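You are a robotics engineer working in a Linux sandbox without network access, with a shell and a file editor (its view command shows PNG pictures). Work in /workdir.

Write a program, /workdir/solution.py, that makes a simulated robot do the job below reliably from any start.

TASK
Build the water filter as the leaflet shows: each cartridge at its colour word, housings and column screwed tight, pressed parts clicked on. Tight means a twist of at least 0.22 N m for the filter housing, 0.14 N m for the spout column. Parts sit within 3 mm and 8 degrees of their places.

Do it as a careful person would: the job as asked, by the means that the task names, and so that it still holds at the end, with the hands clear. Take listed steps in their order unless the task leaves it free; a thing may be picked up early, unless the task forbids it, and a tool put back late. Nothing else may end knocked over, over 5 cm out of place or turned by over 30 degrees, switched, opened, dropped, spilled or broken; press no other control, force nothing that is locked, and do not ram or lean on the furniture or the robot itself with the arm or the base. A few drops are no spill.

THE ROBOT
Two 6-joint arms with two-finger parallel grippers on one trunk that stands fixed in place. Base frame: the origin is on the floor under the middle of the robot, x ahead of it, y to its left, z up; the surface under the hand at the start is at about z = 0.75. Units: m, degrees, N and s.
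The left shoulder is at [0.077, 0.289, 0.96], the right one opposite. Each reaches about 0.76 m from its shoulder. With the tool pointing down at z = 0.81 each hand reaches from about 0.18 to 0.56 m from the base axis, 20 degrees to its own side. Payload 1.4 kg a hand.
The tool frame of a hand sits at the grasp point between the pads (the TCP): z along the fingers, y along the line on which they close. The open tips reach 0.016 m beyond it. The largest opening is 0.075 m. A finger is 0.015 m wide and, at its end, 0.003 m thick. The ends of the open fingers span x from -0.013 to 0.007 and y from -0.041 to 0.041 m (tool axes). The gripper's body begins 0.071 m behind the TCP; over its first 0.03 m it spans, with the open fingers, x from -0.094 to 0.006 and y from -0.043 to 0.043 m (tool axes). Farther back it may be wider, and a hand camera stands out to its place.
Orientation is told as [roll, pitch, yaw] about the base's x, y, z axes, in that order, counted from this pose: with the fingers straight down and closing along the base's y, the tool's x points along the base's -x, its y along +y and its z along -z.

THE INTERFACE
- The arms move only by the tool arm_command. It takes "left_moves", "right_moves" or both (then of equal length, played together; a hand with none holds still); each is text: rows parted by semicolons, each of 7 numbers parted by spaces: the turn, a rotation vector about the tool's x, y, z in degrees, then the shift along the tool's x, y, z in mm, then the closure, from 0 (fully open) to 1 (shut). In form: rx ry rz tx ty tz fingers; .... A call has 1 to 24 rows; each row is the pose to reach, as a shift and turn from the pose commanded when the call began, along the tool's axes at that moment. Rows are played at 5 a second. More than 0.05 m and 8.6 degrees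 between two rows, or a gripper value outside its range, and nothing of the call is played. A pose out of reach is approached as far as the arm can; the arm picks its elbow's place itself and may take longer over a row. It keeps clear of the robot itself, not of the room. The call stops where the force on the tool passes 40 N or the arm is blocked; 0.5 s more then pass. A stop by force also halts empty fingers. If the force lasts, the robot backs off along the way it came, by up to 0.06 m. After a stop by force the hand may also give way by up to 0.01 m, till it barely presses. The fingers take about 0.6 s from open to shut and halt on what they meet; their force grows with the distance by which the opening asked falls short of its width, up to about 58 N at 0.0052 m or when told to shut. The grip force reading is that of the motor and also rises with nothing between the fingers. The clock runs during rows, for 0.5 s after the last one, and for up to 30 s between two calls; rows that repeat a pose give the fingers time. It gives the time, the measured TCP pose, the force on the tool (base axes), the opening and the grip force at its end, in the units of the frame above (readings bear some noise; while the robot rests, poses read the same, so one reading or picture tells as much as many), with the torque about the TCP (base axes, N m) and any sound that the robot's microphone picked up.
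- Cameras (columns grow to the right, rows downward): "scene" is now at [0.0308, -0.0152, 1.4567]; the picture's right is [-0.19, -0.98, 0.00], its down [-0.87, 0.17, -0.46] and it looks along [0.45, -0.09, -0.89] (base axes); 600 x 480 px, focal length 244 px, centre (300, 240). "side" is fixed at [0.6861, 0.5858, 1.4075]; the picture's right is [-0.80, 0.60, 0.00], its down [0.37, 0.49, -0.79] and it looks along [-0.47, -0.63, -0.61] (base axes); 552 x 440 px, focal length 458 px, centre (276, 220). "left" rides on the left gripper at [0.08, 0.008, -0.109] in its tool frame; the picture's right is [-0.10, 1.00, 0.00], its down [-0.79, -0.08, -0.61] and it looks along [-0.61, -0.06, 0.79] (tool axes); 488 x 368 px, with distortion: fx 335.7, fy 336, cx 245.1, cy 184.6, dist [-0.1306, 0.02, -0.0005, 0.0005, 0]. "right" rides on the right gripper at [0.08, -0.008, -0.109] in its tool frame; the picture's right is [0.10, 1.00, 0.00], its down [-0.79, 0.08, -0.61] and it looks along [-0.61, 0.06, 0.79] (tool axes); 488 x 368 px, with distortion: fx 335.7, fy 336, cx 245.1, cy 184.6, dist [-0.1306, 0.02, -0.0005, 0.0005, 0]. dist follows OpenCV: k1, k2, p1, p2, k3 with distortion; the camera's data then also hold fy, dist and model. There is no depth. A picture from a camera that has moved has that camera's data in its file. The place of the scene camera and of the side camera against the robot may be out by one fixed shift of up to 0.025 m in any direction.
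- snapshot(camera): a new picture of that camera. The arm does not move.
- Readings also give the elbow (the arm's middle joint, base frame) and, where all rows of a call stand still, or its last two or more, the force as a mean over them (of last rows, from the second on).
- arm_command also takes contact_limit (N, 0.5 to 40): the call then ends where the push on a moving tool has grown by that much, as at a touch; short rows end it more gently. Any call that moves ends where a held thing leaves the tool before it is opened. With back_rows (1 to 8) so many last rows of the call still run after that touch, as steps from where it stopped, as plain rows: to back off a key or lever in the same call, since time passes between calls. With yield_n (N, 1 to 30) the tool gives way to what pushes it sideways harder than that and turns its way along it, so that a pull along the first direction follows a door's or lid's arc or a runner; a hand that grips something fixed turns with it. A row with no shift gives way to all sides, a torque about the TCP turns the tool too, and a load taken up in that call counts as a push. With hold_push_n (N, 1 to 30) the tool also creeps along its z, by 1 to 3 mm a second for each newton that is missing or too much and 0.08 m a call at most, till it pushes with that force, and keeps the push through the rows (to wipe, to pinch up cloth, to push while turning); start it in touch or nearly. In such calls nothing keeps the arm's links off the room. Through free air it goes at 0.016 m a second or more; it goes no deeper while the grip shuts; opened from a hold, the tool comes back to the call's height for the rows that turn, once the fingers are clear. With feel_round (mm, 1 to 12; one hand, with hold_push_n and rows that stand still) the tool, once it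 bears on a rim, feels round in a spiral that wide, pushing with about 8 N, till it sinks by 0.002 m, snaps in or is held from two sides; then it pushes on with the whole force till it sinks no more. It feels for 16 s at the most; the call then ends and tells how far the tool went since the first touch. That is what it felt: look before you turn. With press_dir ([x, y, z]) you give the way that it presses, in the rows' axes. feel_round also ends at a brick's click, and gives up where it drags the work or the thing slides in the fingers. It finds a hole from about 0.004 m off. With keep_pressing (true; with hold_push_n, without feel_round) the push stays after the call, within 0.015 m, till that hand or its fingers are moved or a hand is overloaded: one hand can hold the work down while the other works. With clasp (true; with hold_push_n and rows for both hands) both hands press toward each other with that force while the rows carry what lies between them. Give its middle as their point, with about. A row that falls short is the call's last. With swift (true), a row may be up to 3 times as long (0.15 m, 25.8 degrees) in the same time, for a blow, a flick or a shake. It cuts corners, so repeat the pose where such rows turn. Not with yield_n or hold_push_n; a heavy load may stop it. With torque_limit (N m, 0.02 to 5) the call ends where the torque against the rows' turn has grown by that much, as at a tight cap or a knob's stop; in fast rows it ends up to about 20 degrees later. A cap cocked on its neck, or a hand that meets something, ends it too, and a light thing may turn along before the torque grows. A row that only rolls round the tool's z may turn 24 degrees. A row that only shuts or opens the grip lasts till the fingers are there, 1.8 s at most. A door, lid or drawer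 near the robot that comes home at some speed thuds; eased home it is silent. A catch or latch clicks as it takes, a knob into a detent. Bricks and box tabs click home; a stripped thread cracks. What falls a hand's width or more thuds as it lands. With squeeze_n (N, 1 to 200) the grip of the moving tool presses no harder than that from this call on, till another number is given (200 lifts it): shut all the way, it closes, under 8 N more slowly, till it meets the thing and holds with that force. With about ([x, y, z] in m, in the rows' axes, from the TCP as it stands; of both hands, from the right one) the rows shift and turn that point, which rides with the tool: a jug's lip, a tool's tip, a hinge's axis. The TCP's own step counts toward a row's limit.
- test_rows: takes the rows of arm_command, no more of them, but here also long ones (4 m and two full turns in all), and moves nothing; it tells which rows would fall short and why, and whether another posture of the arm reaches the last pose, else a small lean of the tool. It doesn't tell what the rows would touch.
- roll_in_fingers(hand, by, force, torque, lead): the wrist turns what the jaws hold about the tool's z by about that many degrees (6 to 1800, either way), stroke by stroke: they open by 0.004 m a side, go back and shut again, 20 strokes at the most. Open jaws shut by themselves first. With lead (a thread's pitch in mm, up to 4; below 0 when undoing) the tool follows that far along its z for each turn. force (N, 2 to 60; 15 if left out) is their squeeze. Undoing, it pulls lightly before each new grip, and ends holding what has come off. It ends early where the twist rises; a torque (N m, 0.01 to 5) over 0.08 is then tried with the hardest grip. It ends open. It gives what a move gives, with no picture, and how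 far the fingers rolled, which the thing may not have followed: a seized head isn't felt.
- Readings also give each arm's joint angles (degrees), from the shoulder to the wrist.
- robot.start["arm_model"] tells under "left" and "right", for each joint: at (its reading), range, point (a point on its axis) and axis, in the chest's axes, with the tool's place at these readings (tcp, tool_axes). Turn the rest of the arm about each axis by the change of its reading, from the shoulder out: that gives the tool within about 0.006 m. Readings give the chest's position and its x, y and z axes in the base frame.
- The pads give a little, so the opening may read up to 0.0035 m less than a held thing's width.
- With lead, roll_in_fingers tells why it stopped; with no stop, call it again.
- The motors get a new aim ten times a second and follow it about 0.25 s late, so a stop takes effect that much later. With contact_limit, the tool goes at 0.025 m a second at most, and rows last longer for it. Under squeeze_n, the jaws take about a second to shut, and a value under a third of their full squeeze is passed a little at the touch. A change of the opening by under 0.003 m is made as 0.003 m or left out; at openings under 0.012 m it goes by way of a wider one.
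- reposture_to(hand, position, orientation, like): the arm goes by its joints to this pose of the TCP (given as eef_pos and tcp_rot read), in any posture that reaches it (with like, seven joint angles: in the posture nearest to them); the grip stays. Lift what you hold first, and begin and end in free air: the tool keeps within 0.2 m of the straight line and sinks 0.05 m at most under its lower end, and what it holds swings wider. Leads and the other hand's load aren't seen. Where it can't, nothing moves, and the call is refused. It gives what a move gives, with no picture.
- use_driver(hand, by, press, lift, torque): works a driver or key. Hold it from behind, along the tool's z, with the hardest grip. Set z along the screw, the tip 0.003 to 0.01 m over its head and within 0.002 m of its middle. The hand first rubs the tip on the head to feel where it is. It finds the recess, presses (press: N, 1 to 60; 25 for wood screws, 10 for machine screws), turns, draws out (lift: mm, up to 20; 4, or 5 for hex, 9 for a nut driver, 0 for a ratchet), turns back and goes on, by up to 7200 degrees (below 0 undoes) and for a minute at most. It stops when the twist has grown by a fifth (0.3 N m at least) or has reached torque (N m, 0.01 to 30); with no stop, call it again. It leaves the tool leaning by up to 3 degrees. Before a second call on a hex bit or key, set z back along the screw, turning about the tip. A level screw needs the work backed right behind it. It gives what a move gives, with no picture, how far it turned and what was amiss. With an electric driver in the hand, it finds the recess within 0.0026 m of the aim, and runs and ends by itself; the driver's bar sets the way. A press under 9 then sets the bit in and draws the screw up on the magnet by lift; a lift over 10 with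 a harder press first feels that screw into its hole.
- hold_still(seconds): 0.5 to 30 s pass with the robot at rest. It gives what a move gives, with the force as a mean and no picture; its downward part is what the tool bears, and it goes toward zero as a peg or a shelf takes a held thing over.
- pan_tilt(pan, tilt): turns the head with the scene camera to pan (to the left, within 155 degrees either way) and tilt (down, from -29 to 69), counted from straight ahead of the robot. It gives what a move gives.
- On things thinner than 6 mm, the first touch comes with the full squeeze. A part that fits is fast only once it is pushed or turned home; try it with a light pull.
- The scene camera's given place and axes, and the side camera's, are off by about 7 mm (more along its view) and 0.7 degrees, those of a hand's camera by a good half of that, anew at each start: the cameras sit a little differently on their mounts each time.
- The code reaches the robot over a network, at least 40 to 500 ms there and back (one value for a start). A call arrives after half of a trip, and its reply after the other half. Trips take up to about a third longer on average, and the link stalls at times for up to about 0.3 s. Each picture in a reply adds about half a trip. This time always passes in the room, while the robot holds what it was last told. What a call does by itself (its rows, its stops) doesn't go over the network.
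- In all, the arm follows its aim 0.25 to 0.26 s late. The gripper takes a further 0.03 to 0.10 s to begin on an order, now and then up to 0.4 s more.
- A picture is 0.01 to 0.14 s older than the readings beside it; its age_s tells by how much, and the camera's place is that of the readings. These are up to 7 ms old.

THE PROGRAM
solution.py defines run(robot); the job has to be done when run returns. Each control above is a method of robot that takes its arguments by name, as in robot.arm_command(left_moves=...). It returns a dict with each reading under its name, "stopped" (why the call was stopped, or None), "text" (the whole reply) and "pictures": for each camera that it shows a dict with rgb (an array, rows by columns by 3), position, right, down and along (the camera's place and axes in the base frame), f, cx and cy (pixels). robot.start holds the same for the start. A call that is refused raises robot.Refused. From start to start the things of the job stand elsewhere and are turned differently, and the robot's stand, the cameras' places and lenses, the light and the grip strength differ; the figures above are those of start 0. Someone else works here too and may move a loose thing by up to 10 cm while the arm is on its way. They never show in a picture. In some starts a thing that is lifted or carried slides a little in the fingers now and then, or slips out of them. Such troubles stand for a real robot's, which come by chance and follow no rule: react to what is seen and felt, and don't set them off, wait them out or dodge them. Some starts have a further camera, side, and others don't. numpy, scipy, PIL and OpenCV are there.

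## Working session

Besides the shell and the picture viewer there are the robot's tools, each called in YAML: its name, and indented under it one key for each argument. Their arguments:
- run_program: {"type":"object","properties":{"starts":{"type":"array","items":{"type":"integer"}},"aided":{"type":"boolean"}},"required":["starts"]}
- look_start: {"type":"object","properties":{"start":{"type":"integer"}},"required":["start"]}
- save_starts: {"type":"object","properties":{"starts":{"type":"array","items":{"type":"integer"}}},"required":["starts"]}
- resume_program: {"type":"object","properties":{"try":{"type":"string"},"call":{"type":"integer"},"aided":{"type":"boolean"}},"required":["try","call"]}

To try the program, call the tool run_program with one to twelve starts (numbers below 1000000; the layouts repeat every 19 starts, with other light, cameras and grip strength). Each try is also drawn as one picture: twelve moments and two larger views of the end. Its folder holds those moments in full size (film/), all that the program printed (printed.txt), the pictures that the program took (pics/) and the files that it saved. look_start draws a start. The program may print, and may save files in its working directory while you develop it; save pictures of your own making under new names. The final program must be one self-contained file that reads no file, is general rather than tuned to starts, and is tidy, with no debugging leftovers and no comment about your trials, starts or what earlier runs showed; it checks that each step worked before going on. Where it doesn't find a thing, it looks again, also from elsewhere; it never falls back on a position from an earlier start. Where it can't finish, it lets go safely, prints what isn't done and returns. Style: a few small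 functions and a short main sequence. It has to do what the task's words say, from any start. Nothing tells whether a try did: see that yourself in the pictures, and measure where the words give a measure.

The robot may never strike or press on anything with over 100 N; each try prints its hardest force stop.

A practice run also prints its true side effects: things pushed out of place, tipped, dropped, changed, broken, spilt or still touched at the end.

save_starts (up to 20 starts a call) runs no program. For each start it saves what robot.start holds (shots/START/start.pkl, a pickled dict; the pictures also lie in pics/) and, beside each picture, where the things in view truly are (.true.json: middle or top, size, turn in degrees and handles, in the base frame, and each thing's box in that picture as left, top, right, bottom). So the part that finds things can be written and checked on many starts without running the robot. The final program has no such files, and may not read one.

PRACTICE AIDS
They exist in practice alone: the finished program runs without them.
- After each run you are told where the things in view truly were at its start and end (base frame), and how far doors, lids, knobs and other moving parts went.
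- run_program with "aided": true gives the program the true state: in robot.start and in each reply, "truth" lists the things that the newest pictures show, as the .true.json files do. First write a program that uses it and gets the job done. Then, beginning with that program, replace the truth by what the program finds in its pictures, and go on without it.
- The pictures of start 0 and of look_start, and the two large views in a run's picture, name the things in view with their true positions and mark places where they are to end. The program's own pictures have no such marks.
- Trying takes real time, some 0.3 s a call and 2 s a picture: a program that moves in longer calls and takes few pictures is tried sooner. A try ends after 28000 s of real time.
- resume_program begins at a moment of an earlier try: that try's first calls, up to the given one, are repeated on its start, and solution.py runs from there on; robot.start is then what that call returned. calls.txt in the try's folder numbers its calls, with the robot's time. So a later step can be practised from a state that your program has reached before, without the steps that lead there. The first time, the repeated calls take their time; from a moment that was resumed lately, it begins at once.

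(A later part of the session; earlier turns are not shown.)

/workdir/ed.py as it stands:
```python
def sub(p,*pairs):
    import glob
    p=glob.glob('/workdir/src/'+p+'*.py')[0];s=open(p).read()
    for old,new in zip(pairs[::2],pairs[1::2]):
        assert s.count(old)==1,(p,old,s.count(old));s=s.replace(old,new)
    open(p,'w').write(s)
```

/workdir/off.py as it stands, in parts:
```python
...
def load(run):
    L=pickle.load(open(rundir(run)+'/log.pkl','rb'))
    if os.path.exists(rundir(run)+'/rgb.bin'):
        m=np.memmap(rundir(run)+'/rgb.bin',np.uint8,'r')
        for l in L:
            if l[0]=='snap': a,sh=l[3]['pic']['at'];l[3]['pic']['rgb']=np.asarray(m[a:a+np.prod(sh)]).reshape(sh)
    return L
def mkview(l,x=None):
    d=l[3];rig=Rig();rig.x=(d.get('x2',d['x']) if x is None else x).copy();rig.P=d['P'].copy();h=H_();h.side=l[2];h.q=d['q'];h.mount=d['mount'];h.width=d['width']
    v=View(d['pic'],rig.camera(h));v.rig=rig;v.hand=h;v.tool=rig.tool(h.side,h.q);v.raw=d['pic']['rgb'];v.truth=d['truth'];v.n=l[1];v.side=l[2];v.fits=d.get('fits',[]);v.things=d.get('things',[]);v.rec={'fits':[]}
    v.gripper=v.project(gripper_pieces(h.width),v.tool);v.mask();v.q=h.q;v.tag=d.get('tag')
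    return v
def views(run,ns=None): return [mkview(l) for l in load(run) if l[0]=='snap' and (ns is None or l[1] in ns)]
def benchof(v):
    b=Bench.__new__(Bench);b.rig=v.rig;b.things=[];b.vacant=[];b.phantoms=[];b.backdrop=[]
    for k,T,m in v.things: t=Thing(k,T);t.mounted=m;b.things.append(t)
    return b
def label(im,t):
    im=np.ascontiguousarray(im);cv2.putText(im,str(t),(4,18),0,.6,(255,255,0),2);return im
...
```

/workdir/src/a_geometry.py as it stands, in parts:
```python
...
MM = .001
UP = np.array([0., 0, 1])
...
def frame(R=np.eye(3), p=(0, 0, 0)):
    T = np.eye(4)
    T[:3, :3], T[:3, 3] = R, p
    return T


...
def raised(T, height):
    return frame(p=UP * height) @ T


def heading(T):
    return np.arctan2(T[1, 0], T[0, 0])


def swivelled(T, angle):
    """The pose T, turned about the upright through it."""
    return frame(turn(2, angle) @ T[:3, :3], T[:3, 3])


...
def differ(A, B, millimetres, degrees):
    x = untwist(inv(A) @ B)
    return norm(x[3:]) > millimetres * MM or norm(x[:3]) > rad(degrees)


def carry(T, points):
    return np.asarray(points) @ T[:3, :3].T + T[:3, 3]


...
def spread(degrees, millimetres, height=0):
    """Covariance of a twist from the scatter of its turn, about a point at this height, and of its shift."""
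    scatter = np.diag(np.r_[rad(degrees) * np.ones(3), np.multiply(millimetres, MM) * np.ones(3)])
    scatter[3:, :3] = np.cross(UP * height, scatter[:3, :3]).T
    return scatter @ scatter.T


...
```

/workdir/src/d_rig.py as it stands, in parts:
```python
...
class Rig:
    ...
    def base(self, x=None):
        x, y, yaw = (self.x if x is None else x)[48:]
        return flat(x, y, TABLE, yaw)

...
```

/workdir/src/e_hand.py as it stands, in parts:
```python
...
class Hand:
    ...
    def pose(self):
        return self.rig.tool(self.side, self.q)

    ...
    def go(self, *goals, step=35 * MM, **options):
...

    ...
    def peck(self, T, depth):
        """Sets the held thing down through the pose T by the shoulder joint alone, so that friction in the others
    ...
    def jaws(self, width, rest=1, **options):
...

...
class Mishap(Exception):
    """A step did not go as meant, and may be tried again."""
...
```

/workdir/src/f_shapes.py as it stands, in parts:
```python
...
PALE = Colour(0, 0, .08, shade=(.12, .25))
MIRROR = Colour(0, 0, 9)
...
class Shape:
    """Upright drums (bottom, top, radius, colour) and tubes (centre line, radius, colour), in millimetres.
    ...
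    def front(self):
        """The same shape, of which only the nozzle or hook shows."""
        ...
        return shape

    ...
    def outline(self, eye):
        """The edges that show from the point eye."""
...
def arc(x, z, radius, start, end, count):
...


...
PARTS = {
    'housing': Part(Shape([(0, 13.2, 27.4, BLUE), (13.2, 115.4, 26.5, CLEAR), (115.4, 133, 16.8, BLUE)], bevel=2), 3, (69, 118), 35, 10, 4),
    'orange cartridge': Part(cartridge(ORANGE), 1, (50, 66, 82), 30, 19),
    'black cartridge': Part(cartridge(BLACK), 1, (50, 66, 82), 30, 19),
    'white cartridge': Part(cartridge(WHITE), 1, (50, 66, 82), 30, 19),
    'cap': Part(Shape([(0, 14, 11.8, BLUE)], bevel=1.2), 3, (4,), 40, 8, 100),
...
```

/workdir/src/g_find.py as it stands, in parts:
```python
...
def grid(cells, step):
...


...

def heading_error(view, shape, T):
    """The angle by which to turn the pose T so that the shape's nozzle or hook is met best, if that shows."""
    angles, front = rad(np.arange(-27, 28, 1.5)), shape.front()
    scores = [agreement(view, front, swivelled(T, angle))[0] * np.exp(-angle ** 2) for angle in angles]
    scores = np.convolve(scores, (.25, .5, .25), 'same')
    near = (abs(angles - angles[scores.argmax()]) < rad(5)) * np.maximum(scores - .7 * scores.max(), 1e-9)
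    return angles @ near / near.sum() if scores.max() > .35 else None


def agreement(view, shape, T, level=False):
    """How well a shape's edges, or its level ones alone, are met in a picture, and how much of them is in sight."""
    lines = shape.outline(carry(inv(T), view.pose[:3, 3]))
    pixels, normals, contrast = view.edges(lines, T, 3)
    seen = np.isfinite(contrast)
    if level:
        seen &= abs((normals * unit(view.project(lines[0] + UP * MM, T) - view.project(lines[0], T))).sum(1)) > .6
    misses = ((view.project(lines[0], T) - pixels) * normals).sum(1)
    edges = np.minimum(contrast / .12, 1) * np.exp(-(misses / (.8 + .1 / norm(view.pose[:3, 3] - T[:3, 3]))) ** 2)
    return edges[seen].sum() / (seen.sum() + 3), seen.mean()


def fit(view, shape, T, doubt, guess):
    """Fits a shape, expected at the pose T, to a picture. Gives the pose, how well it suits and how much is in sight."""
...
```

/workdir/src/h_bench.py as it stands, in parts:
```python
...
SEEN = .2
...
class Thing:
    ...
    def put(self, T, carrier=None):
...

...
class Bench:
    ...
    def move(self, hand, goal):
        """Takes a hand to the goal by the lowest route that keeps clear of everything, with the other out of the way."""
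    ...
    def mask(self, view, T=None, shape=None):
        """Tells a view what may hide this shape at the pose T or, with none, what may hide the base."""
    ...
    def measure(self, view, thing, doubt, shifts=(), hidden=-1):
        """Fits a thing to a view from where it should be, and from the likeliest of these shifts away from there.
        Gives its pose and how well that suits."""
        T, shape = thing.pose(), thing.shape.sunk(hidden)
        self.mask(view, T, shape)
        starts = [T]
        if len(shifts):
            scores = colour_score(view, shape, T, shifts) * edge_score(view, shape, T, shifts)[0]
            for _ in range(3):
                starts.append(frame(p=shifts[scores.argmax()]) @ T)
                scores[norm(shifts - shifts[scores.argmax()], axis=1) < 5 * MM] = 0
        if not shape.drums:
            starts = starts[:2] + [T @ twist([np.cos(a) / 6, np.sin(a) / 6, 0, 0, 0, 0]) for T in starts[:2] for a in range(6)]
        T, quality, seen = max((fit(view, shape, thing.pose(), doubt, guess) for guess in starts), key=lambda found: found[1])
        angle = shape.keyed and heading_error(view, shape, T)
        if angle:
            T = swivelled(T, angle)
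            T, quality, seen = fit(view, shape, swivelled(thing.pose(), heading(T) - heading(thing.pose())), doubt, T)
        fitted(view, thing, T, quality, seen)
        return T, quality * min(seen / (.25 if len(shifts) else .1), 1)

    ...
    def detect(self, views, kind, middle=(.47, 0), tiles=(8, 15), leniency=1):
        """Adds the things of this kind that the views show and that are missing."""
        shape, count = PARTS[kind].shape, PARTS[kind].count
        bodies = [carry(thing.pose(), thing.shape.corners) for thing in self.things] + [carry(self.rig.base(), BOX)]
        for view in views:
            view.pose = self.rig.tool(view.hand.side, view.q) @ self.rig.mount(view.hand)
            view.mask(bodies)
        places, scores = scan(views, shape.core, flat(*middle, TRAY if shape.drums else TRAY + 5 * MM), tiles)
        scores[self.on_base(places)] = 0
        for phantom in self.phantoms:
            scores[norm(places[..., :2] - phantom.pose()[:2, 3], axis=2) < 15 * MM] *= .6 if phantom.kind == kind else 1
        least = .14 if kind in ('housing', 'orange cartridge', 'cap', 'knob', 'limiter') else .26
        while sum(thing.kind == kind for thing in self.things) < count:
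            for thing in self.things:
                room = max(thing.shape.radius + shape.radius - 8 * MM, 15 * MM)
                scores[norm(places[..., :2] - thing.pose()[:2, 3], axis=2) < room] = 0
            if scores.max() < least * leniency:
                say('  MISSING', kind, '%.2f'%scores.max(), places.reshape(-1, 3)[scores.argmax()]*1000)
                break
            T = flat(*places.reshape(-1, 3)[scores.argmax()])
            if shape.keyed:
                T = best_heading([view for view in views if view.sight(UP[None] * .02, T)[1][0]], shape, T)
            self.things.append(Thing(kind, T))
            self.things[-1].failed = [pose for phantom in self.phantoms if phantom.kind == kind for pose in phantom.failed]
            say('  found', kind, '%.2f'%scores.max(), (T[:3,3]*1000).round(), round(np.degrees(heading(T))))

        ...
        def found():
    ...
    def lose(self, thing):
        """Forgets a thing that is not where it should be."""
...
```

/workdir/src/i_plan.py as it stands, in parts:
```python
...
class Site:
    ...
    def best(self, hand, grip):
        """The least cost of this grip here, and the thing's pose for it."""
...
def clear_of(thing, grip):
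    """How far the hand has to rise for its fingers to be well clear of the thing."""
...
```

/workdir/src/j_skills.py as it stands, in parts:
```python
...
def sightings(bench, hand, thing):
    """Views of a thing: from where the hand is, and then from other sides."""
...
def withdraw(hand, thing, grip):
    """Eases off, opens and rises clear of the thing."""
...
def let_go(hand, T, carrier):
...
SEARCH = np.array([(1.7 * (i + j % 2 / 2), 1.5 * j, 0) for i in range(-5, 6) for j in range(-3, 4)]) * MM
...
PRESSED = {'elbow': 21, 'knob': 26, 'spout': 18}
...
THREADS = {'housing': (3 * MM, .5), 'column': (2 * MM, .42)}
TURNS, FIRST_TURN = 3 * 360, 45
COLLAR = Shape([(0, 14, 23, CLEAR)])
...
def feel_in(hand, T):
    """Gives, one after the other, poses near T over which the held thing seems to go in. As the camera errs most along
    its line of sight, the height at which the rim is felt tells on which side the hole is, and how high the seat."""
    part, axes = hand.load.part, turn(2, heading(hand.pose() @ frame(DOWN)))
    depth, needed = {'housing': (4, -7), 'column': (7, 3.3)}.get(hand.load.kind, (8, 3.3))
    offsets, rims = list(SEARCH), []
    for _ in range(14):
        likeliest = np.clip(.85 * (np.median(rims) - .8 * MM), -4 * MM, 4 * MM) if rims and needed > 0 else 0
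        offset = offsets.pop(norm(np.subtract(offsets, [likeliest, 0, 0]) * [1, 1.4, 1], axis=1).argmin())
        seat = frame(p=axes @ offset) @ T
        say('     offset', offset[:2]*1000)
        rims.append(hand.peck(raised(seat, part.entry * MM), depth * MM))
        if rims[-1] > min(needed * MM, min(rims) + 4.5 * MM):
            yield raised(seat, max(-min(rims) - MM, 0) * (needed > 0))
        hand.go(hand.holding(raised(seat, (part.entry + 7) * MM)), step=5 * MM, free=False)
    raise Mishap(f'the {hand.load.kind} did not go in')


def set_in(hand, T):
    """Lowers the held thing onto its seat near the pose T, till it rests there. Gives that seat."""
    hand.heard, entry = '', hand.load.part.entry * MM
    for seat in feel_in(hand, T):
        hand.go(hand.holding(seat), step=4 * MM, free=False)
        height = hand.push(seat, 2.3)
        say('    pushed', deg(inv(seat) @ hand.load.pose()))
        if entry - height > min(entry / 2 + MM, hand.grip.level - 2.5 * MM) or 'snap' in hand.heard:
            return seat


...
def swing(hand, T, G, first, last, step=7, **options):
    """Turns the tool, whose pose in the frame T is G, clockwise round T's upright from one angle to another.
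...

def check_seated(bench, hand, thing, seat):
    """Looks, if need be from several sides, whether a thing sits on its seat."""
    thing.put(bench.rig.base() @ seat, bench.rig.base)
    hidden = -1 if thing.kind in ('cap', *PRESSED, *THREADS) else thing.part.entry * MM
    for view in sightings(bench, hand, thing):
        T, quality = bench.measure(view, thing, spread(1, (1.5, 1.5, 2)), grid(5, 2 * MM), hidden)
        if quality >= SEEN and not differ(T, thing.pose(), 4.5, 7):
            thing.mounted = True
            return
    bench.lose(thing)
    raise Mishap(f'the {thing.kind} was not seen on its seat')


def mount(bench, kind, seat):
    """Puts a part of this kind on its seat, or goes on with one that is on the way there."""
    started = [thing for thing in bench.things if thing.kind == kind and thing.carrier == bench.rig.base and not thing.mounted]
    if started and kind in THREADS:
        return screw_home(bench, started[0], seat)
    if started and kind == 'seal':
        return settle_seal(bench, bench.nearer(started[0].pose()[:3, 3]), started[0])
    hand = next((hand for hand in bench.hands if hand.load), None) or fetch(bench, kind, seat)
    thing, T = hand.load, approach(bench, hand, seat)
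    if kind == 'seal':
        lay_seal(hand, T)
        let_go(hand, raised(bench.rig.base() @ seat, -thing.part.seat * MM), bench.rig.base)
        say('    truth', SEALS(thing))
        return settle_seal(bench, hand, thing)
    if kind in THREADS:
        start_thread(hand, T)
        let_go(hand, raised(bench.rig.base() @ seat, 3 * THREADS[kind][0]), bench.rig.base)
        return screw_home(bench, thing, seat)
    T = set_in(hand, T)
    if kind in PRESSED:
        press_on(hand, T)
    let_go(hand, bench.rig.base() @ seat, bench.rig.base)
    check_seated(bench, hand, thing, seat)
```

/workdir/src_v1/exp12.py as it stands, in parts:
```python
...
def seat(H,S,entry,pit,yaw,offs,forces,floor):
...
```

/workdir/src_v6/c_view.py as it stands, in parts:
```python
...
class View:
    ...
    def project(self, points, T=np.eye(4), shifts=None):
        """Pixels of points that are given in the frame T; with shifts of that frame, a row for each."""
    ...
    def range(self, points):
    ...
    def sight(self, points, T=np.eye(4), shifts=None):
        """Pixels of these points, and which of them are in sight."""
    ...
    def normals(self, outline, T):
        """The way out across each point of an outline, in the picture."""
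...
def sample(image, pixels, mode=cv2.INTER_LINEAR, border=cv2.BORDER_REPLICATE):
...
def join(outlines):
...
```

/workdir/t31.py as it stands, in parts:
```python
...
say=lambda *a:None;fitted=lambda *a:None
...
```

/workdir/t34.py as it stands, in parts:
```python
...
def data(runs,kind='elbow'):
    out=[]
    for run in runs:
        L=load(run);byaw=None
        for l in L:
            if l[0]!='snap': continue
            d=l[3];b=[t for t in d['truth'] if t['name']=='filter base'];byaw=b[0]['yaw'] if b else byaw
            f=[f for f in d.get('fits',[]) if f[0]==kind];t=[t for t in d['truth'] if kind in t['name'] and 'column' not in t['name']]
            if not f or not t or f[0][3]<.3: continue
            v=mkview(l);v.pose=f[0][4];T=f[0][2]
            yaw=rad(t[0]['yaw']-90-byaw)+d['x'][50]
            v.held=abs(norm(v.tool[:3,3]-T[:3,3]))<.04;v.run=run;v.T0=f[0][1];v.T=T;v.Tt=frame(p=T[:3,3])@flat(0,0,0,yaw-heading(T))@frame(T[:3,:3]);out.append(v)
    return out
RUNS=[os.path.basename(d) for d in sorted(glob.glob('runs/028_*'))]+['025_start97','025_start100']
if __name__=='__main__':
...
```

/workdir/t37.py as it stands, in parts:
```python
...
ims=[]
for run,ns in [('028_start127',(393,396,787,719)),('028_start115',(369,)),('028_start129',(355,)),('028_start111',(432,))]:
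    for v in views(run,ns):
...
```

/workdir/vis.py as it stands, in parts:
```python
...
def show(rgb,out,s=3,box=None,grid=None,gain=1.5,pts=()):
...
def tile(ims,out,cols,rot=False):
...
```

```bash
cd /workdir && python3 - <<'E'
from ed import sub
sub('j_','''    offsets, rims = list(SEARCH), []
''','''    offsets, rims, rise = list(SEARCH), [], 0
''','''        seat = frame(p=axes @ offset) @ T
''','''        seat = frame(p=axes @ offset + UP * rise) @ T
''','''        rims.append(hand.peck(raised(seat, part.entry * MM), depth * MM))
        if rims[-1] > min(needed * MM, min(rims) + 4.5 * MM):
            yield raised(seat, max(-min(rims) - MM, 0) * (needed > 0))
''','''        felt = hand.peck(raised(seat, part.entry * MM), depth * MM)
        if felt > needed * MM:
            yield seat
        rims.append(felt - rise)
        rise = np.clip(-rims[0] - MM, 0, 5 * MM) * (needed > 0)
''',
"        if entry - height > min(entry / 2 + MM, hand.grip.level - 2.5 * MM) or 'snap' in hand.heard:",
"        if entry - height > needed or 'snap' in hand.heard:",
"    hand.heard, entry = '', hand.load.part.entry * MM\n","    hand.heard, entry = '', hand.load.part.entry * MM\n    needed = min(entry / 2 + MM, 1 if hand.load.kind in SLEEVES else hand.grip.level - 2.5 * MM)\n",
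"TURNS, FIRST_TURN =","SLEEVES = 'cap', *PRESSED, *THREADS\nTURNS, FIRST_TURN =",
'''def check_seated(bench, hand, thing, seat):
    """Looks, if need be from several sides, whether a thing sits on its seat."""
    thing.put(bench.rig.base() @ seat, bench.rig.base)
    hidden = -1 if thing.kind in ('cap', *PRESSED, *THREADS) else thing.part.entry * MM
    for view in sightings(bench, hand, thing):
        T, quality = bench.measure(view, thing, spread(1, (1.5, 1.5, 2)), grid(5, 2 * MM), hidden)
        if quality >= SEEN and not differ(T, thing.pose(), 4.5, 7):
            thing.mounted = True
            return
    bench.lose(thing)
    raise Mishap(f'the {thing.kind} was not seen on its seat')
''','''def check_seated(bench, hand, thing, seat):
    """Looks, if need be from several sides, whether a thing sits on its seat. Gives how far it is turned, in degrees."""
    thing.put(bench.rig.base() @ seat, bench.rig.base)
    hidden = -1 if thing.kind in SLEEVES else thing.part.entry * MM
    for view in sightings(bench, hand, thing):
        T, quality = bench.measure(view, thing, spread(1, (1.5, 1.5, 2)), grid(5, 2 * MM), hidden)
        angle = heading(inv(thing.pose()) @ T)
        if quality >= SEEN and not differ(T, swivelled(thing.pose(), angle), 4.5, 7):
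            thing.mounted = True
            return np.degrees(angle)
    bench.lose(thing)
    raise Mishap(f'the {thing.kind} was not seen on its seat')


def turn_back(bench, hand, thing, angle):
    """Turns a thing that the hand has just mounted clockwise by this angle."""
    T, grip = thing.pose(), hand.grip
    start = swivelled(T, rad(angle / 2)) @ grip.frame
    bench.move(hand, raised(start, clear_of(thing, grip)))
    hand.go(start, step=5 * MM, free=False)
    hand.jaws(0, squeeze_n=30)
    say('    turn back %.1f'%angle, swing(hand, T, grip.frame, -angle / 2, angle / 2, 2, torque_limit=.3), hand.torque, hand.width)
    withdraw(hand, thing, grip)
''','''    let_go(hand, bench.rig.base() @ seat, bench.rig.base)
    check_seated(bench, hand, thing, seat)
''','''    let_go(hand, bench.rig.base() @ seat, bench.rig.base)
    for _ in range(3):
        angle = check_seated(bench, hand, thing, seat)
        if not thing.shape.keyed or abs(angle) < 4:
            break
        turn_back(bench, hand, thing, angle)
''')
E
(time python3 p3.py 0 5 11 15) 2>&1 | cut -c1-900 & (time python3 t31.py 028_start107 028_start114 028_start102 028_start111 2>&1 | grep -E "elbow|spout" | cut -c1-190); wait; cat > t45.py <<'E'
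from t34 import *
import off
off.say=say=lambda *a:None;off.fitted=fitted=lambda *a:None
for kind in('elbow','spout'):
  E=[]
  for run in RUNS:
    byaw=None
    for l in load(run):
        if l[0]!='snap': continue
        d=l[3];b=[t for t in d['truth'] if t['name']=='filter base'];byaw=b[0]['yaw'] if b else byaw
        f=[f for f in d.get('fits',[]) if f[0]==kind];t=[t for t in d['truth'] if kind in t['name'] and 'column' not in t['name']]
        if not f or f[0][3]<.3: continue
        v=mkview(l);v.pose=f[0][4];T0=f[0][2];b=benchof(v);thing=min((t for t in b.things if t.kind==kind),key=lambda t:norm(t.pose()-T0));row=[]
        yaw=rad(t[0]['yaw']-90-byaw)+d['x'][50] if t else heading(T0)
        for e in(0,12,-12):
            thing.put(swivelled(T0,yaw+rad(e)-heading(T0)));T,q=b.measure(v,thing,spread(1,(2,2,2)));row.append((np.degrees(heading(T)-yaw)+180)%360-180)
        E.append(row)
        if abs(np.array(row)).max()>2.5: print(kind,run[-3:],v.n,bool(t),np.round(row,1),'q %.2f was %.2f'%(q,f[0][3]),'%.2f'%agreement(v,thing.shape.front(),T)[0])
  print(kind,len(E),np.std(E,0),np.median(np.abs(E),0))
E
python3 t45.py
```

```text
102 718 spout p23 y1 lv45 q0.60 e0.64 l0.36 [5. 1. 3.] r0.4 | q0.54 e0.54 l0.37 [2. 1. 1.] r1.6  truth None 0.3s
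S0 68s sea r l0 p10y22 c1 (1 p10); sea r l0 p10y34 c1 (0 p20); sea r l0 p20y43 c0 (0 p20); ora l l50 p34y-56 c1; bla l l50 p20y-51 c0; whi l l50 p20y-44 c0; cap r l4 p-10y82 c3; cap r l4 p48y34 c4; cap l l4 p-10y-134 c4; hou r l69 p27y37 c0 [r l118 p10y92 140]; hou l l69 p27y-36 c1 [r l118 p10y104 140]; hou l l69 p20y-44 c0 [l l118 p20y26 140]; str r l10 p-20y135 c5; lim r l10 p41y49 c3; elb RELAY r l14 p0y145 c23 l l22 p0y-165 c15; col r l42 p34y34 c2 [r l42 p34y64 120]; kno r l8 p48y84 c18; spo r l46 p20y0 c0
S5 16s sea r l0 p10y50 c1 (0 p20); sea r l0 p10y42 c1 (0 p20); sea r l0 p20y36 c1 (1 p20); whi l l50 p20y-52 c0; bla l l50 p20y-43 c0; ora l l50 p20y-37 c0; cap l l4 p-10y-127 c3; cap l l4 p-10y47 c4; cap l l4 p41y-37 c7; hou l l69 p20y-37 c0 [r l118 p10y120 140]; hou l l69 p27y17 c2 [l l118 p20y27 140]; hou l l118 p34y-22 c5 [r l118 p41y106 140]; str r l10 p-20y-37 c4; lim r l10 p41y62 c2; elb RELAY r l14 p0y25 c12 r l14 p41y103 c4; col r l34 p41y92 c3 [r l42 p34y122 90]; kno r l5 p-20y-61 c5; spo r l46 p20y93 c1
S11 60s sea r l0 p10y29 c1 (1 p27); sea r l0 p10y39 c1 (0 p20); sea r l0 p20y47 c1 (0 p20); ora l l50 p20y-53 c0; bla r l50 p20y39 c0; whi l l50 p20y-39 c0; cap RELAY l l4 p-27y-109 c24 r l4 p20y29 c0; cap RELAY l l4 p-27y11 c22 l l4 p20y-47 c0; cap l l4 p-27y-129 c15; hou r l69 p27y59 c0 [r l118 p10y99 140]; hou l l69 p27y-32 c0 [r l118 p10y109 140]; hou l l69 p20y-39 c0 [l l118 p10y31 140]; str r l10 p-20y125 c4; lim l l10 p41y-42 c2; elb RELAY r l14 p-10y125 c26 r l22 p0y165 c17; col r l42 p34y26 c3 [r l42 p34y61 100]; kno RELAY r l5 p-10y-3 c17 r l8 p48y77 c9; spo r l46 p20y0 c1
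S15 31s sea r l0 p10y26 c1 (1 p10); sea r l0 p10y35 c1 (0 p20); sea r l0 p20y43 c1 (0 p20); ora l l50 p27y-49 c0; bla l l50 p20y-43 c0; whi l l50 p20y-35 c0; cap r l4 p20y26 c0; cap r l4 p27y35 c0; cap l l4 p10y-35 c1; hou r l69 p41y56 c2 [r l118 p10y96 140]; hou l l69 p27y-28 c0 [r l118 p20y105 140]; hou l l69 p27y-20 c1 [l l118 p20y35 140]; str l l10 p41y-30 c2; lim l l10 p41y-37 c2; elb RELAY r l14 p10y60 c15 l l14 p-20y-165 c7; col r l34 p41y36 c2 [r l42 p41y66 120]; kno RELAY r l5 p0y-3 c14 r l8 p48y73 c8; spo r l46 p20y0 c0

real	2m56.105s
user	2m55.727s
sys	0m0.080s
elbow 100 631 True [  0.  12. -12.] q 0.62 was 0.55 0.00
elbow 100 642 True [ -0.1  12.  -12.1] q 0.43 was 0.55 0.24
elbow 107 563 True [-0.  11.8 -0.3] q 0.65 was 0.66 0.51
elbow 111 834 True [-2.1 -2.6 -2.3] q 0.64 was 0.73 0.59
elbow 114 540 True [-0.7 16.3 -0.8] q 0.60 was 0.58 0.60
elbow 114 549 True [  0.3  11.  -13.1] q 0.59 was 0.67 0.40
elbow 115 615 True [ 0.  12.4  0.1] q 0.51 was 0.70 0.57
elbow 129 515 True [  0.  12. -12.] q 0.00 was 0.35 0.00
elbow 129 520 True [ 1.  12.4  1. ] q 0.67 was 0.64 0.78
elbow 100 661 True [  0.  12. -12.] q 0.00 was 0.52 0.00
elbow 100 665 True [ -0.3  12.8 -11.6] q 0.49 was 0.61 0.20
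elbow 64 [0.773 4.698 3.586] [0.579 0.811 0.677]
spout 102 711 False [ -0.1  12.2 -11.3] q 0.35 was 0.47 0.37
spout 102 714 False [  0.   12.1 -12.2] q 0.29 was 0.48 0.25
spout 102 718 False [ -0.   12.4 -11.7] q 0.31 was 0.48 0.19
spout 102 721 False [ -0.   12.1 -12.4] q 0.40 was 0.72 0.27
spout 111 949 False [  2.2  12.2 -12. ] q 0.47 was 0.61 0.17
spout 111 952 False [  0.3  12.5 -12.4] q 0.41 was 0.61 0.16
spout 111 956 False [ -0.   12.2 -12.4] q 0.38 was 0.71 0.15
spout 111 959 False [  0.6  12.3 -12.4] q 0.42 was 0.59 0.24
spout 111 972 False [  0.2  11.7 -11.8] q 0.37 was 0.52 0.24
spout 114 695 False [  0.9  12.3 -12.4] q 0.42 was 0.48 0.21
spout 114 698 False [ -6.8  14.  -12.4] q 0.48 was 0.61 0.31
spout 114 701 False [-0.2 12.8  0.9] q 0.57 was 0.61 0.34
spout 114 704 False [  0.1  12.4 -12. ] q 0.49 was 0.57 0.28
spout 114 722 False [ 0.  11.8 -4.8] q 0.49 was 0.51 0.35
spout 115 722 False [ -0.3  11.7 -11.2] q 0.32 was 0.49 0.31
spout 115 725 False [  0.2  11.3 -12. ] q 0.43 was 0.64 0.23
spout 115 729 False [ -0.5  12.  -12.3] q 0.49 was 0.57 0.20
spout 115 732 False [ 0.2 12.2 -5.4] q 0.46 was 0.59 0.52
spout 115 746 False [  0.2  12.1 -12.5] q 0.36 was 0.57 0.32
spout 117 652 False [  0.2  12.3 -12. ] q 0.43 was 0.61 0.11
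spout 117 655 False [  0.2  12.  -12.6] q 0.41 was 0.62 0.24
spout 117 658 False [  0.1  12.3 -12.9] q 0.36 was 0.55 0.19
spout 117 661 False [  0.2  11.8 -11.6] q 0.34 was 0.58 0.16
spout 129 693 False [  1.7  11.6 -12.1] q 0.43 was 0.56 0.21
spout 129 696 False [  0.2  11.7 -12. ] q 0.43 was 0.61 0.37
spout 129 699 False [  0.1  12.3 -12.3] q 0.44 was 0.68 0.21
spout 129 702 False [  0.1  11.7 -11.5] q 0.42 was 0.56 0.21
spout 129 714 False [ -0.1  11.3 -12. ] q 0.33 was 0.48 0.14
spout t97 716 False [  0.4  12.  -11.9] q 0.48 was 0.42 0.20
spout t97 719 False [  1.3  12.4 -11.9] q 0.55 was 0.53 0.30
spout t97 723 False [ -0.2  12.  -12.3] q 0.54 was 0.54 0.35
spout t97 725 False [ -0.1  11.2 -12.6] q 0.50 was 0.47 0.18
spout t97 735 False [-9.  11.6 -6.6] q 0.54 was 0.43 0.45
spout 100 893 False [ -0.   11.9 -12.3] q 0.35 was 0.57 0.19
spout 100 896 False [  0.2  17.5 -12.5] q 0.37 was 0.56 0.29
spout 100 901 False [  0.3  12.  -12.5] q 0.43 was 0.55 0.23
spout 100 923 False [  0.2  11.9 -11.7] q 0.42 was 0.58 0.19
spout 100 945 False [  0.    0.1 -12.6] q 0.40 was 0.61 0.21
spout 100 987 False [  0.1  11.8 -11.4] q 0.43 was 0.58 0.14
spout 100 1008 False [  0.1  11.9 -12.1] q 0.42 was 0.58 0.26
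spout 100 1030 False [  0.1  11.8 -11.4] q 0.45 was 0.54 0.18
spout 44 [1.799 3.618 3.818] [ 0.169 11.999 12.008]
real	0m24.584s
user	0m23.924s
sys	0m0.399s
```

```bash
cd /workdir && python3 - <<'E'
from ed import sub
s=open('src/g_find.py').read();a=s.index('def heading_error');b=s.index('def agreement');s=s[:a]+s[b:]
s+='''

def fit_front(view, shape, T, doubt, guess):
    """Fits a shape as fit does, at the heading near the guess's with which its nozzle or hook is met best."""
    def fitted_at(angle):
        return fit(view, shape, swivelled(T, angle + heading(guess) - heading(T)), doubt, swivelled(guess, angle))

    fits = [fitted_at(angle) for angle in rad(range(-24, 25, 3))]
    fronts = [agreement(view, shape.front(), found[0])[0] for found in fits]
    scores = np.convolve(np.add(fronts, [found[1] for found in fits]), (.2, .6, .2), 'same')
    return fits[scores.argmax() if np.ptp(scores[1:-1]) > .12 else len(fits) // 2]
'''
open('src/g_find.py','w').write(s)
sub('h_','''        angle = shape.keyed and heading_error(view, shape, T)
        if angle:
            T = swivelled(T, angle)
            T, quality, seen = fit(view, shape, swivelled(thing.pose(), heading(T) - heading(thing.pose())), doubt, T)
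''','''        if shape.keyed:
            T, quality, seen = fit_front(view, shape, thing.pose(), doubt, T)
''')
E
sed -i 's/for e in(0,12,-12)/for e in(0,13,-10)/; s/spread(1,(2,2,2))/spread((1,1,2),(2,2,2))/' t45.py; time python3 t45.py
```

```text
elbow 100 631 True [ -0.  13. -10.] q 0.54 was 0.55 0.00
elbow 100 642 True [-2.4 -2.3 -3.1] q 0.50 was 0.55 0.41
elbow 115 615 True [12.4 12.7 12.7] q 0.66 was 0.70 0.48
elbow 129 515 True [  0.  13. -10.] q 0.00 was 0.35 0.00
elbow t97 603 True [ 0.1 31.9  0.2] q 0.53 was 0.61 0.58
elbow 100 661 True [  0.  13. -10.] q 0.00 was 0.52 0.00
elbow 64 [1.759 5.07  2.793] [0.609 0.728 0.589]
spout 102 711 False [3.9 2.3 1.4] q 0.42 was 0.47 0.44
spout 102 772 False [-6.1 -6.3 -0.3] q 0.53 was 0.47 0.50
spout 111 972 False [-5.4 -4.1 -5.6] q 0.49 was 0.52 0.40
spout 114 695 False [-3.5 -3.5 -3.4] q 0.59 was 0.48 0.42
spout 114 704 False [4.  3.9 0.1] q 0.55 was 0.57 0.33
spout 114 722 False [5.8 2.2 6.1] q 0.54 was 0.51 0.49
spout 115 729 False [-2.6 -2.4 -2.6] q 0.61 was 0.57 0.63
spout 115 746 False [0.2 4.3 0.1] q 0.57 was 0.57 0.43
spout 117 658 False [3.8 3.8 2. ] q 0.59 was 0.55 0.39
spout 129 696 False [-3.4 -3.3 -3.4] q 0.57 was 0.61 0.50
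spout 129 714 False [-0.1 15.  -0. ] q 0.50 was 0.48 0.51
spout t97 716 False [-5.3 -3.6 -5.8] q 0.60 was 0.42 0.57
spout t97 719 False [-7.3 -7.  -7.4] q 0.63 was 0.53 0.62
spout t97 723 False [15.2 -7.5 -7.5] q 0.50 was 0.54 0.47
spout t97 725 False [-8.7 -7.9 -8.8] q 0.59 was 0.47 0.37
spout t97 735 False [-4.9 -8.8 -8.8] q 0.56 was 0.43 0.48
spout 100 901 False [ 0.1 -7.6  0.1] q 0.65 was 0.55 0.63
spout 44 [3.674 3.901 2.877] [0.329 0.626 0.208]
real	1m29.164s
user	1m28.878s
sys	0m0.437s
```

```bash
cd /workdir && cat > t46.py <<'E'
from off import *
import off
off.say=say=lambda *a:None;off.fitted=fitted=lambda *a:None
ims=[]
for run,ns,kind in [('028_start102',(772,711),'spout'),('028_start111',(972,),'spout'),('028_start114',(722,704),'spout'),('025_start97',(719,725,735),'spout'),('028_start115',(615,),'elbow')]:
    for v in views(run,ns):
        f=[f for f in v.fits if f[0]==kind];v.pose=f[0][4];T0=f[0][2];b=benchof(v);thing=min((t for t in b.things if t.kind==kind),key=lambda t:norm(t.pose()-T0))
        thing.put(T0);T,q=b.measure(v,thing,spread((1,1,2),(2,2,2)))
        o=lambda T:v.project(thing.shape.outline(carry(inv(T),v.pose[:3,3]))[0],T)
        m=o(T).mean(0);h=110;x0,y0=int(np.clip(m[0]-h,0,488-2*h)),int(np.clip(m[1]-h,0,368-2*h))
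        ims.append(label(show(v.raw,None,2.1,box=(x0,y0,x0+2*h,y0+2*h),gain=230/np.percentile(v.raw,97),pts=[(o(T0),(255,255,0)),(o(T),(255,0,255))])[::-1,::-1],f'{run[-3:]}#{v.n} %.0f'%np.degrees(heading(inv(T0)@T))))
tile(ims,'v/a.png',3)
E
python3 t46.py
```

```text
(no output)
```

View /workdir/v/a.png

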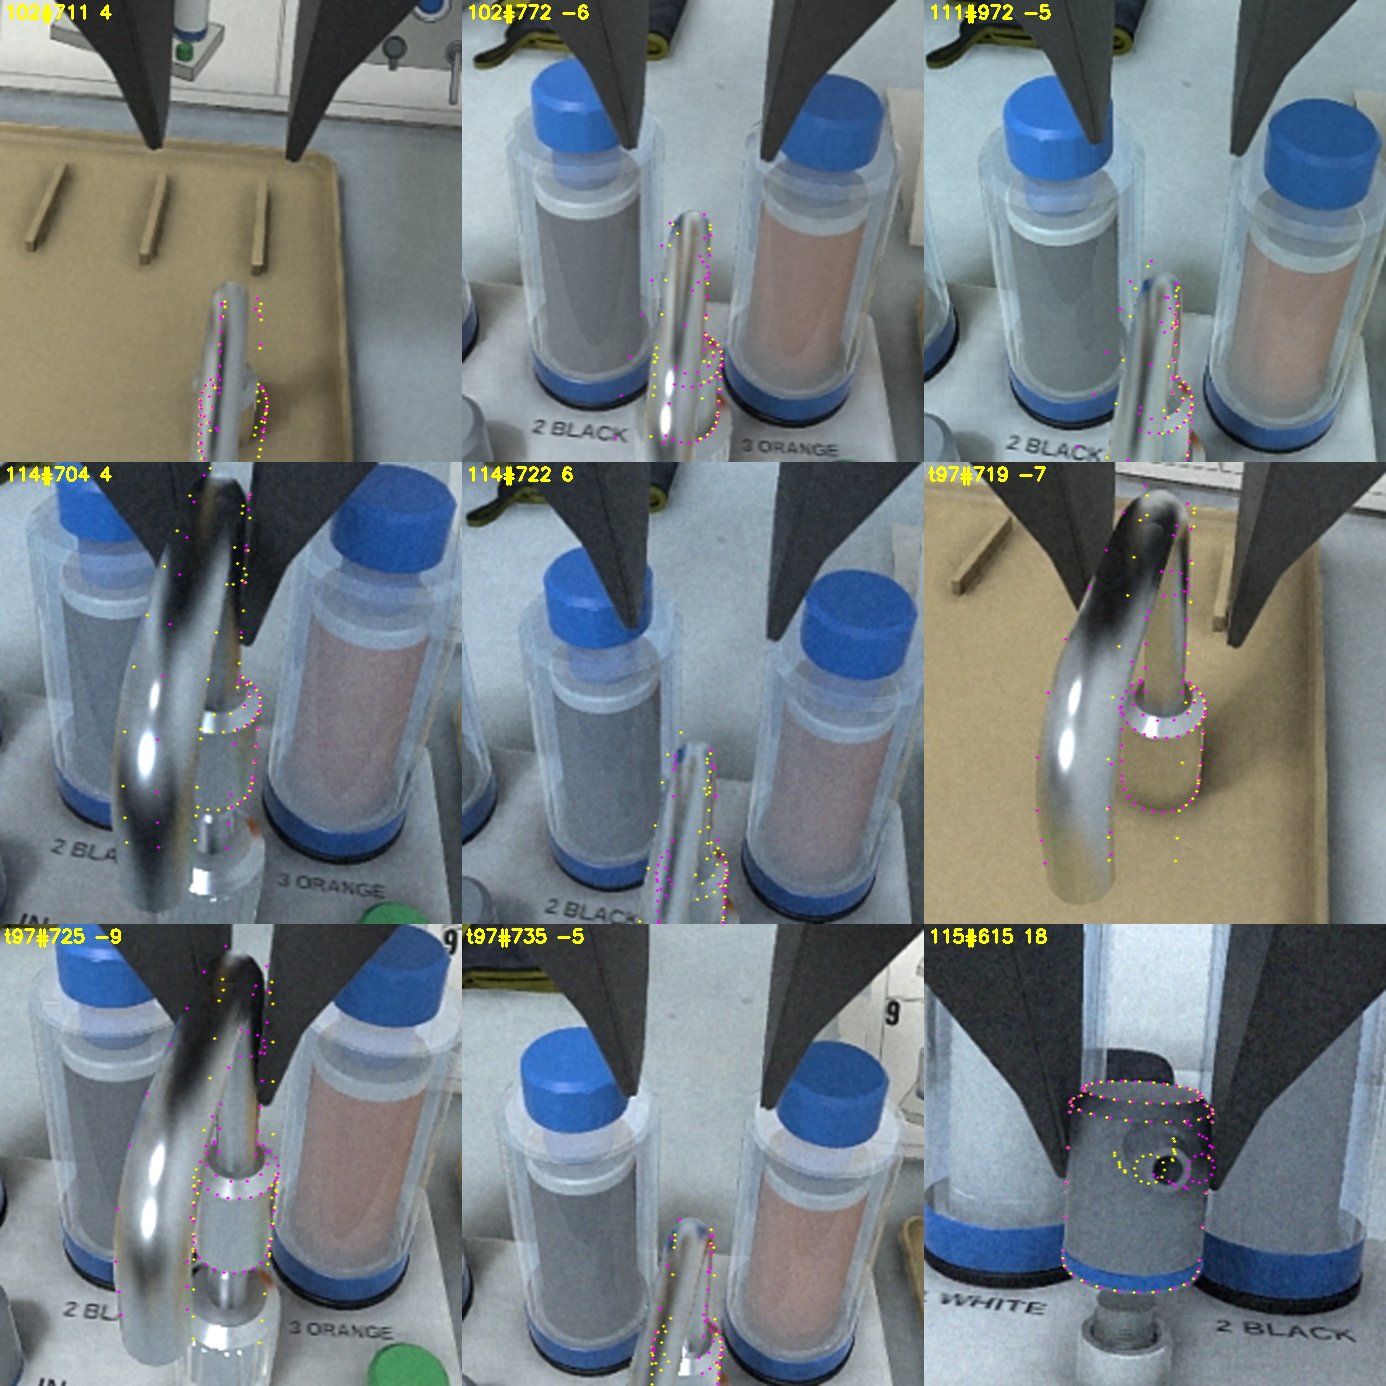

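```bash
cd /workdir && cat > t47.py <<'E'
from t34 import *
import off
off.say=say=lambda *a:None;off.fitted=fitted=lambda *a:None
def items(kind):
  for run in RUNS:
    byaw=None
    for l in load(run):
        if l[0]!='snap': continue
        d=l[3];b=[t for t in d['truth'] if t['name']=='filter base'];byaw=b[0]['yaw'] if b else byaw
        f=[f for f in d.get('fits',[]) if f[0]==kind];t=[t for t in d['truth'] if kind in t['name'] and 'column' not in t['name']]
        if not f or f[0][3]<.3: continue
        v=mkview(l);v.pose=f[0][4];T0=f[0][2];b=benchof(v);thing=min((t for t in b.things if t.kind==kind),key=lambda t:norm(t.pose()-T0))
        yaw=rad(t[0]['yaw']-90-byaw)+d['x'][50] if t else heading(T0)
        v.run=run;v.T=swivelled(T0,yaw-heading(T0));v.b=b;v.thing=thing;b.mask(v,v.T,thing.shape);yield v
if __name__=='__main__':
    V=list(items('spout'));ims=[]
    sh=PARTS['spout'].shape
    for run in('028_start102','028_start117'):
      W=views(run,range(0,90));T=[v for v in V if v.run==run][0].T
      W=sorted([w for w in W if w.sight(carry(T,[[.03,0,.07],[0,0,0],[.06,0,.07]]))[1].all()],key=lambda w:norm(w.pose[:3,3]-T[:3,3]))[:3]
      for v in W:
        v.mask();T1=T
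        T1=max((fit(v,sh,T,spread(1,4),frame(p=s)@T) for s in grid(3,.004)),key=lambda f:f[1])[0]
        o=v.project(sh.outline(carry(inv(T1),v.pose[:3,3]))[0],T1)
        m=o.mean(0);h=80;x0,y0=int(np.clip(m[0]-h,0,488-2*h)),int(np.clip(m[1]-h,0,368-2*h))
        ims.append(label(show(v.raw,None,3,box=(x0,y0,x0+2*h,y0+2*h),gain=230/np.percentile(v.raw,97),pts=[(o,(255,0,255))])[::-1,::-1],f'{run[-3:]}#{v.n}'))
    tile(ims,'v/a.png',3)
E
python3 t47.py
```

```text
(no output)
```

View /workdir/v/a.png

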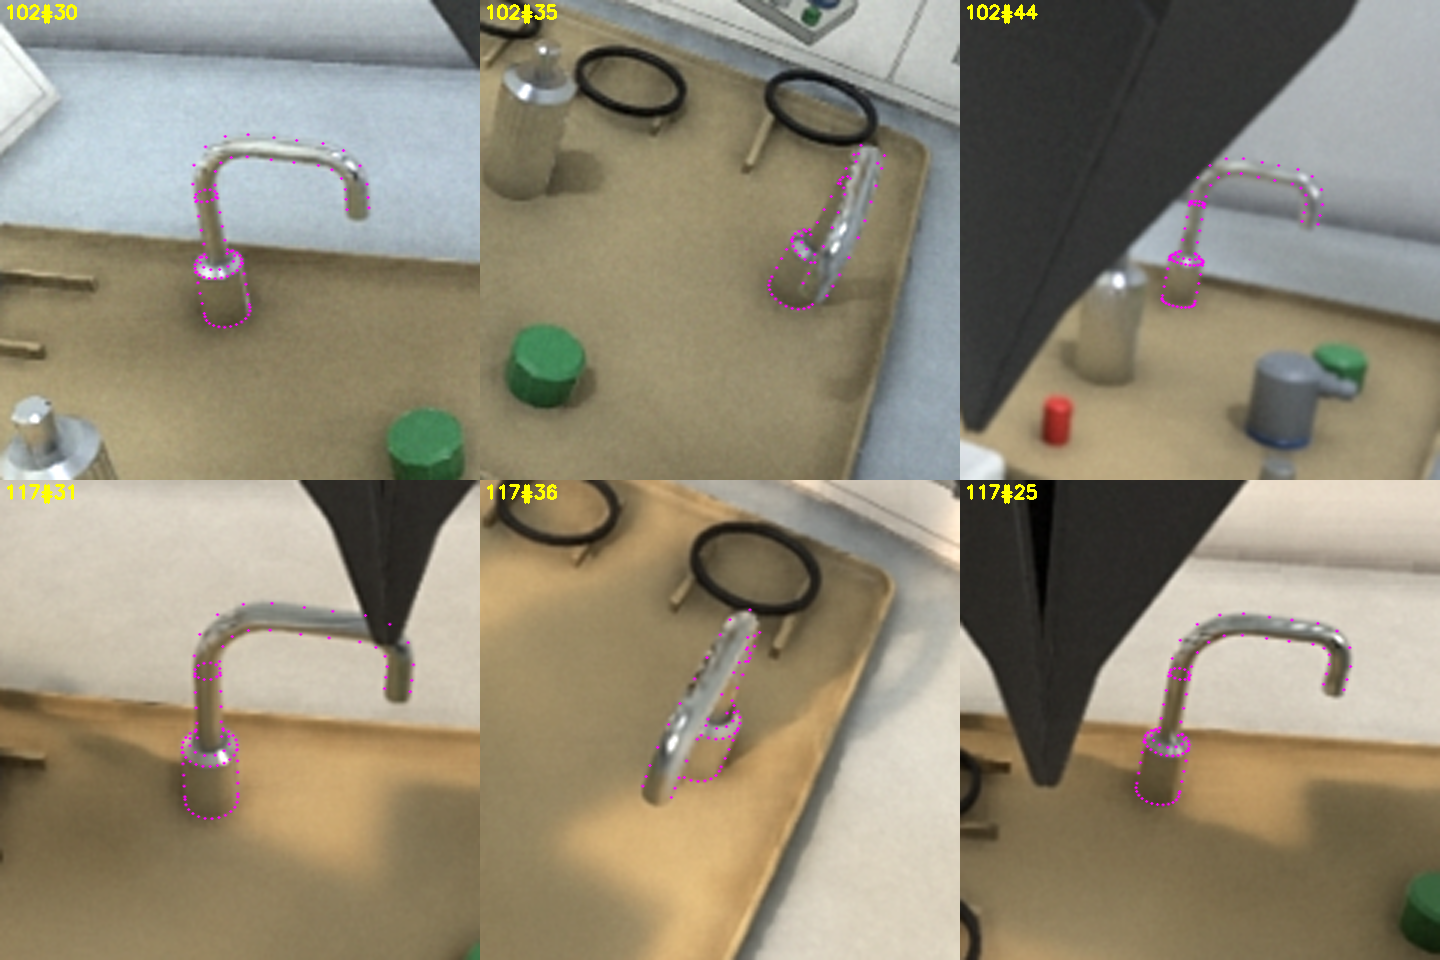

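```bash
cd /workdir && cat > t48.py <<'E'
from t47 import *
def make(r=4.0,top=88.5,reach=63,R1=21,R2=13,end=62):
    line=arc(R1,top-R1,R1,180,90,7)+[(x,0,top) for x in np.linspace(R1,reach-R2,8)[1:-1]]+arc(reach-R2,top-R2,R2,90,0,8)+[(reach,0,z) for z in np.linspace(top-R2,end,6)[1:]]
    return Shape([(0,27,9.6,MIRROR),(27,29.5,7,PALE),(29.5,62,r,MIRROR)],[(line,r,MIRROR)])
def sharp(view,shape,T,o=None):
    o=o or shape.outline(carry(inv(T),view.pose[:3,3]))
    (px,seen),n=view.sight(o[0],T),view.normals(o,T)
    prof=sample(view.rgb,px[:,None]+np.arange(-4.5,4.6,.75)[:,None]*n[:,None])
    g=norm(prof[:,2:]-prof[:,:-2],axis=2)/(prof.mean((1,2))[:,None]+15)
    s=np.clip((g[:,4:7].max(1)-g[:,[0,1,-2,-1]].mean(1))/.1,0,1)
    return s[seen].sum()/(seen.sum()+3)
def curve(v,sh,T,angles,f=sharp):
    fr=sh.front();return np.array([max(f(v,fr,swivelled(T,rad(a))@frame(p=(0,y,0))) for y in(-.0005,0,.0005)) for a in angles])
if __name__=='__main__':
    V=list(items('spout'));A=np.arange(-12,12.1,1);sh=make()
    for v in V:
        v.T=max((fit(v,sh.core,v.T,spread((1,1,.1),(2,2,2)),frame(p=s)@v.T) for s in grid(3,.003)),key=lambda f:f[1])[0]
        c=curve(v,sh,v.T,A);d=norm(v.pose[:3,3]-v.T[:3,3])
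        print(v.run[-3:],v.n,'d%.2f'%d,'best %3d %.2f'%(A[c.argmax()],c.max()),'next %.2f'%c[abs(A-A[c.argmax()])>3].max(),''.join('%d'%min(9,x*12) for x in c),'%.2f'%agreement(v,sh.front(),v.T)[1])
E
python3 t48.py
```

```text
102 711 d0.24 best  -1 0.67 next 0.56 3433444445686556654343233 0.46
102 714 d0.18 best   0 0.63 next 0.47 2233423333257645544542244 0.77
102 718 d0.18 best  -1 0.61 next 0.36 2221323332273542213243433 0.40
102 721 d0.18 best   0 0.71 next 0.42 4332543333448388342443534 0.34
102 772 d0.23 best   4 0.63 next 0.59 4454445454467557776555555 0.76
111 949 d0.23 best   0 0.62 next 0.57 2333333333567655634433222 0.47
111 952 d0.18 best   0 0.69 next 0.41 1211433443368735442444444 0.91
111 956 d0.18 best   0 0.57 next 0.43 2222442221246535330523354 0.62
111 959 d0.18 best  -3 0.54 next 0.53 2553544336644444336434444 0.47
111 972 d0.23 best   1 0.59 next 0.58 3444356666465746566644455 0.51
114 695 d0.24 best  -3 0.56 next 0.56 3244433246655666543333332 0.42
114 698 d0.18 best  -1 0.51 next 0.46 2233255433366455443333434 0.85
114 701 d0.18 best   0 0.57 next 0.45 2224333322556434435533334 0.66
114 704 d0.18 best   0 0.54 next 0.47 2235444444446644444454444 0.68
114 722 d0.23 best   1 0.61 next 0.59 4443445666466765666676544 0.49
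115 722 d0.24 best  -2 0.66 next 0.45 2333433326775555544443323 0.56
115 725 d0.19 best   0 0.68 next 0.54 3334535433378345634433433 0.83
115 729 d0.18 best  -3 0.59 next 0.41 2243343337534431444443333 0.45
115 732 d0.18 best  -2 0.59 next 0.44 4344444436725554444333433 0.50
115 746 d0.24 best  -2 0.64 next 0.58 5554566774776645666554465 0.52
117 652 d0.23 best   1 0.67 next 0.49 2233334333237875554444444 0.45
117 655 d0.18 best   1 0.60 next 0.41 3233443444246744543442323 0.89
117 658 d0.18 best   0 0.51 next 0.36 1121322322336644320432344 0.57
117 661 d0.18 best   0 0.61 next 0.44 2334533333347334444443343 0.57
117 673 d0.23 best   6 0.59 next 0.54 3444444555446655767655455 0.53
129 693 d0.23 best   0 0.59 next 0.53 1333334334167655655555432 0.47
129 696 d0.18 best  -4 0.66 next 0.49 4434443477464534432223223 0.95
129 699 d0.18 best   0 0.63 next 0.47 1121442221167333234513324 0.62
129 702 d0.18 best  -2 0.59 next 0.45 1233533326766333244443243 0.51
129 714 d0.23 best   1 0.57 next 0.51 3223334445246664556544455 0.59
t97 716 d0.24 best  -5 0.65 next 0.49 3333457773455444443333322 0.48
t97 719 d0.19 best  -7 0.57 next 0.50 4422665444345333332233333 1.00
t97 723 d0.19 best   3 0.55 next 0.49 5335554443335566334243433 0.54
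t97 725 d0.19 best  -9 0.48 next 0.44 5345554444444455334353444 0.52
t97 735 d0.24 best  -5 0.62 next 0.50 5555677765545544444444654 0.48
100 893 d0.24 best   0 0.79 next 0.48 3333444454689756544443432 0.46
100 896 d0.18 best   0 0.66 next 0.43 2234445443467445434332443 0.85
100 901 d0.18 best   0 0.68 next 0.60 2336643433558425425764544 0.55
100 923 d0.18 best   0 0.80 next 0.69 3347854343459336344784554 0.55
100 945 d0.18 best   0 0.68 next 0.55 3346643333458435435555654 0.57
100 966 d0.18 best   0 0.72 next 0.64 3336754233348635435554554 0.55
100 987 d0.18 best   0 0.64 next 0.57 3336655244357434335553454 0.56
100 1008 d0.18 best   0 0.69 next 0.57 3324554333348735523663444 0.58
100 1030 d0.18 best   0 0.44 next 0.37 1223333432455454322442122 0.52
```

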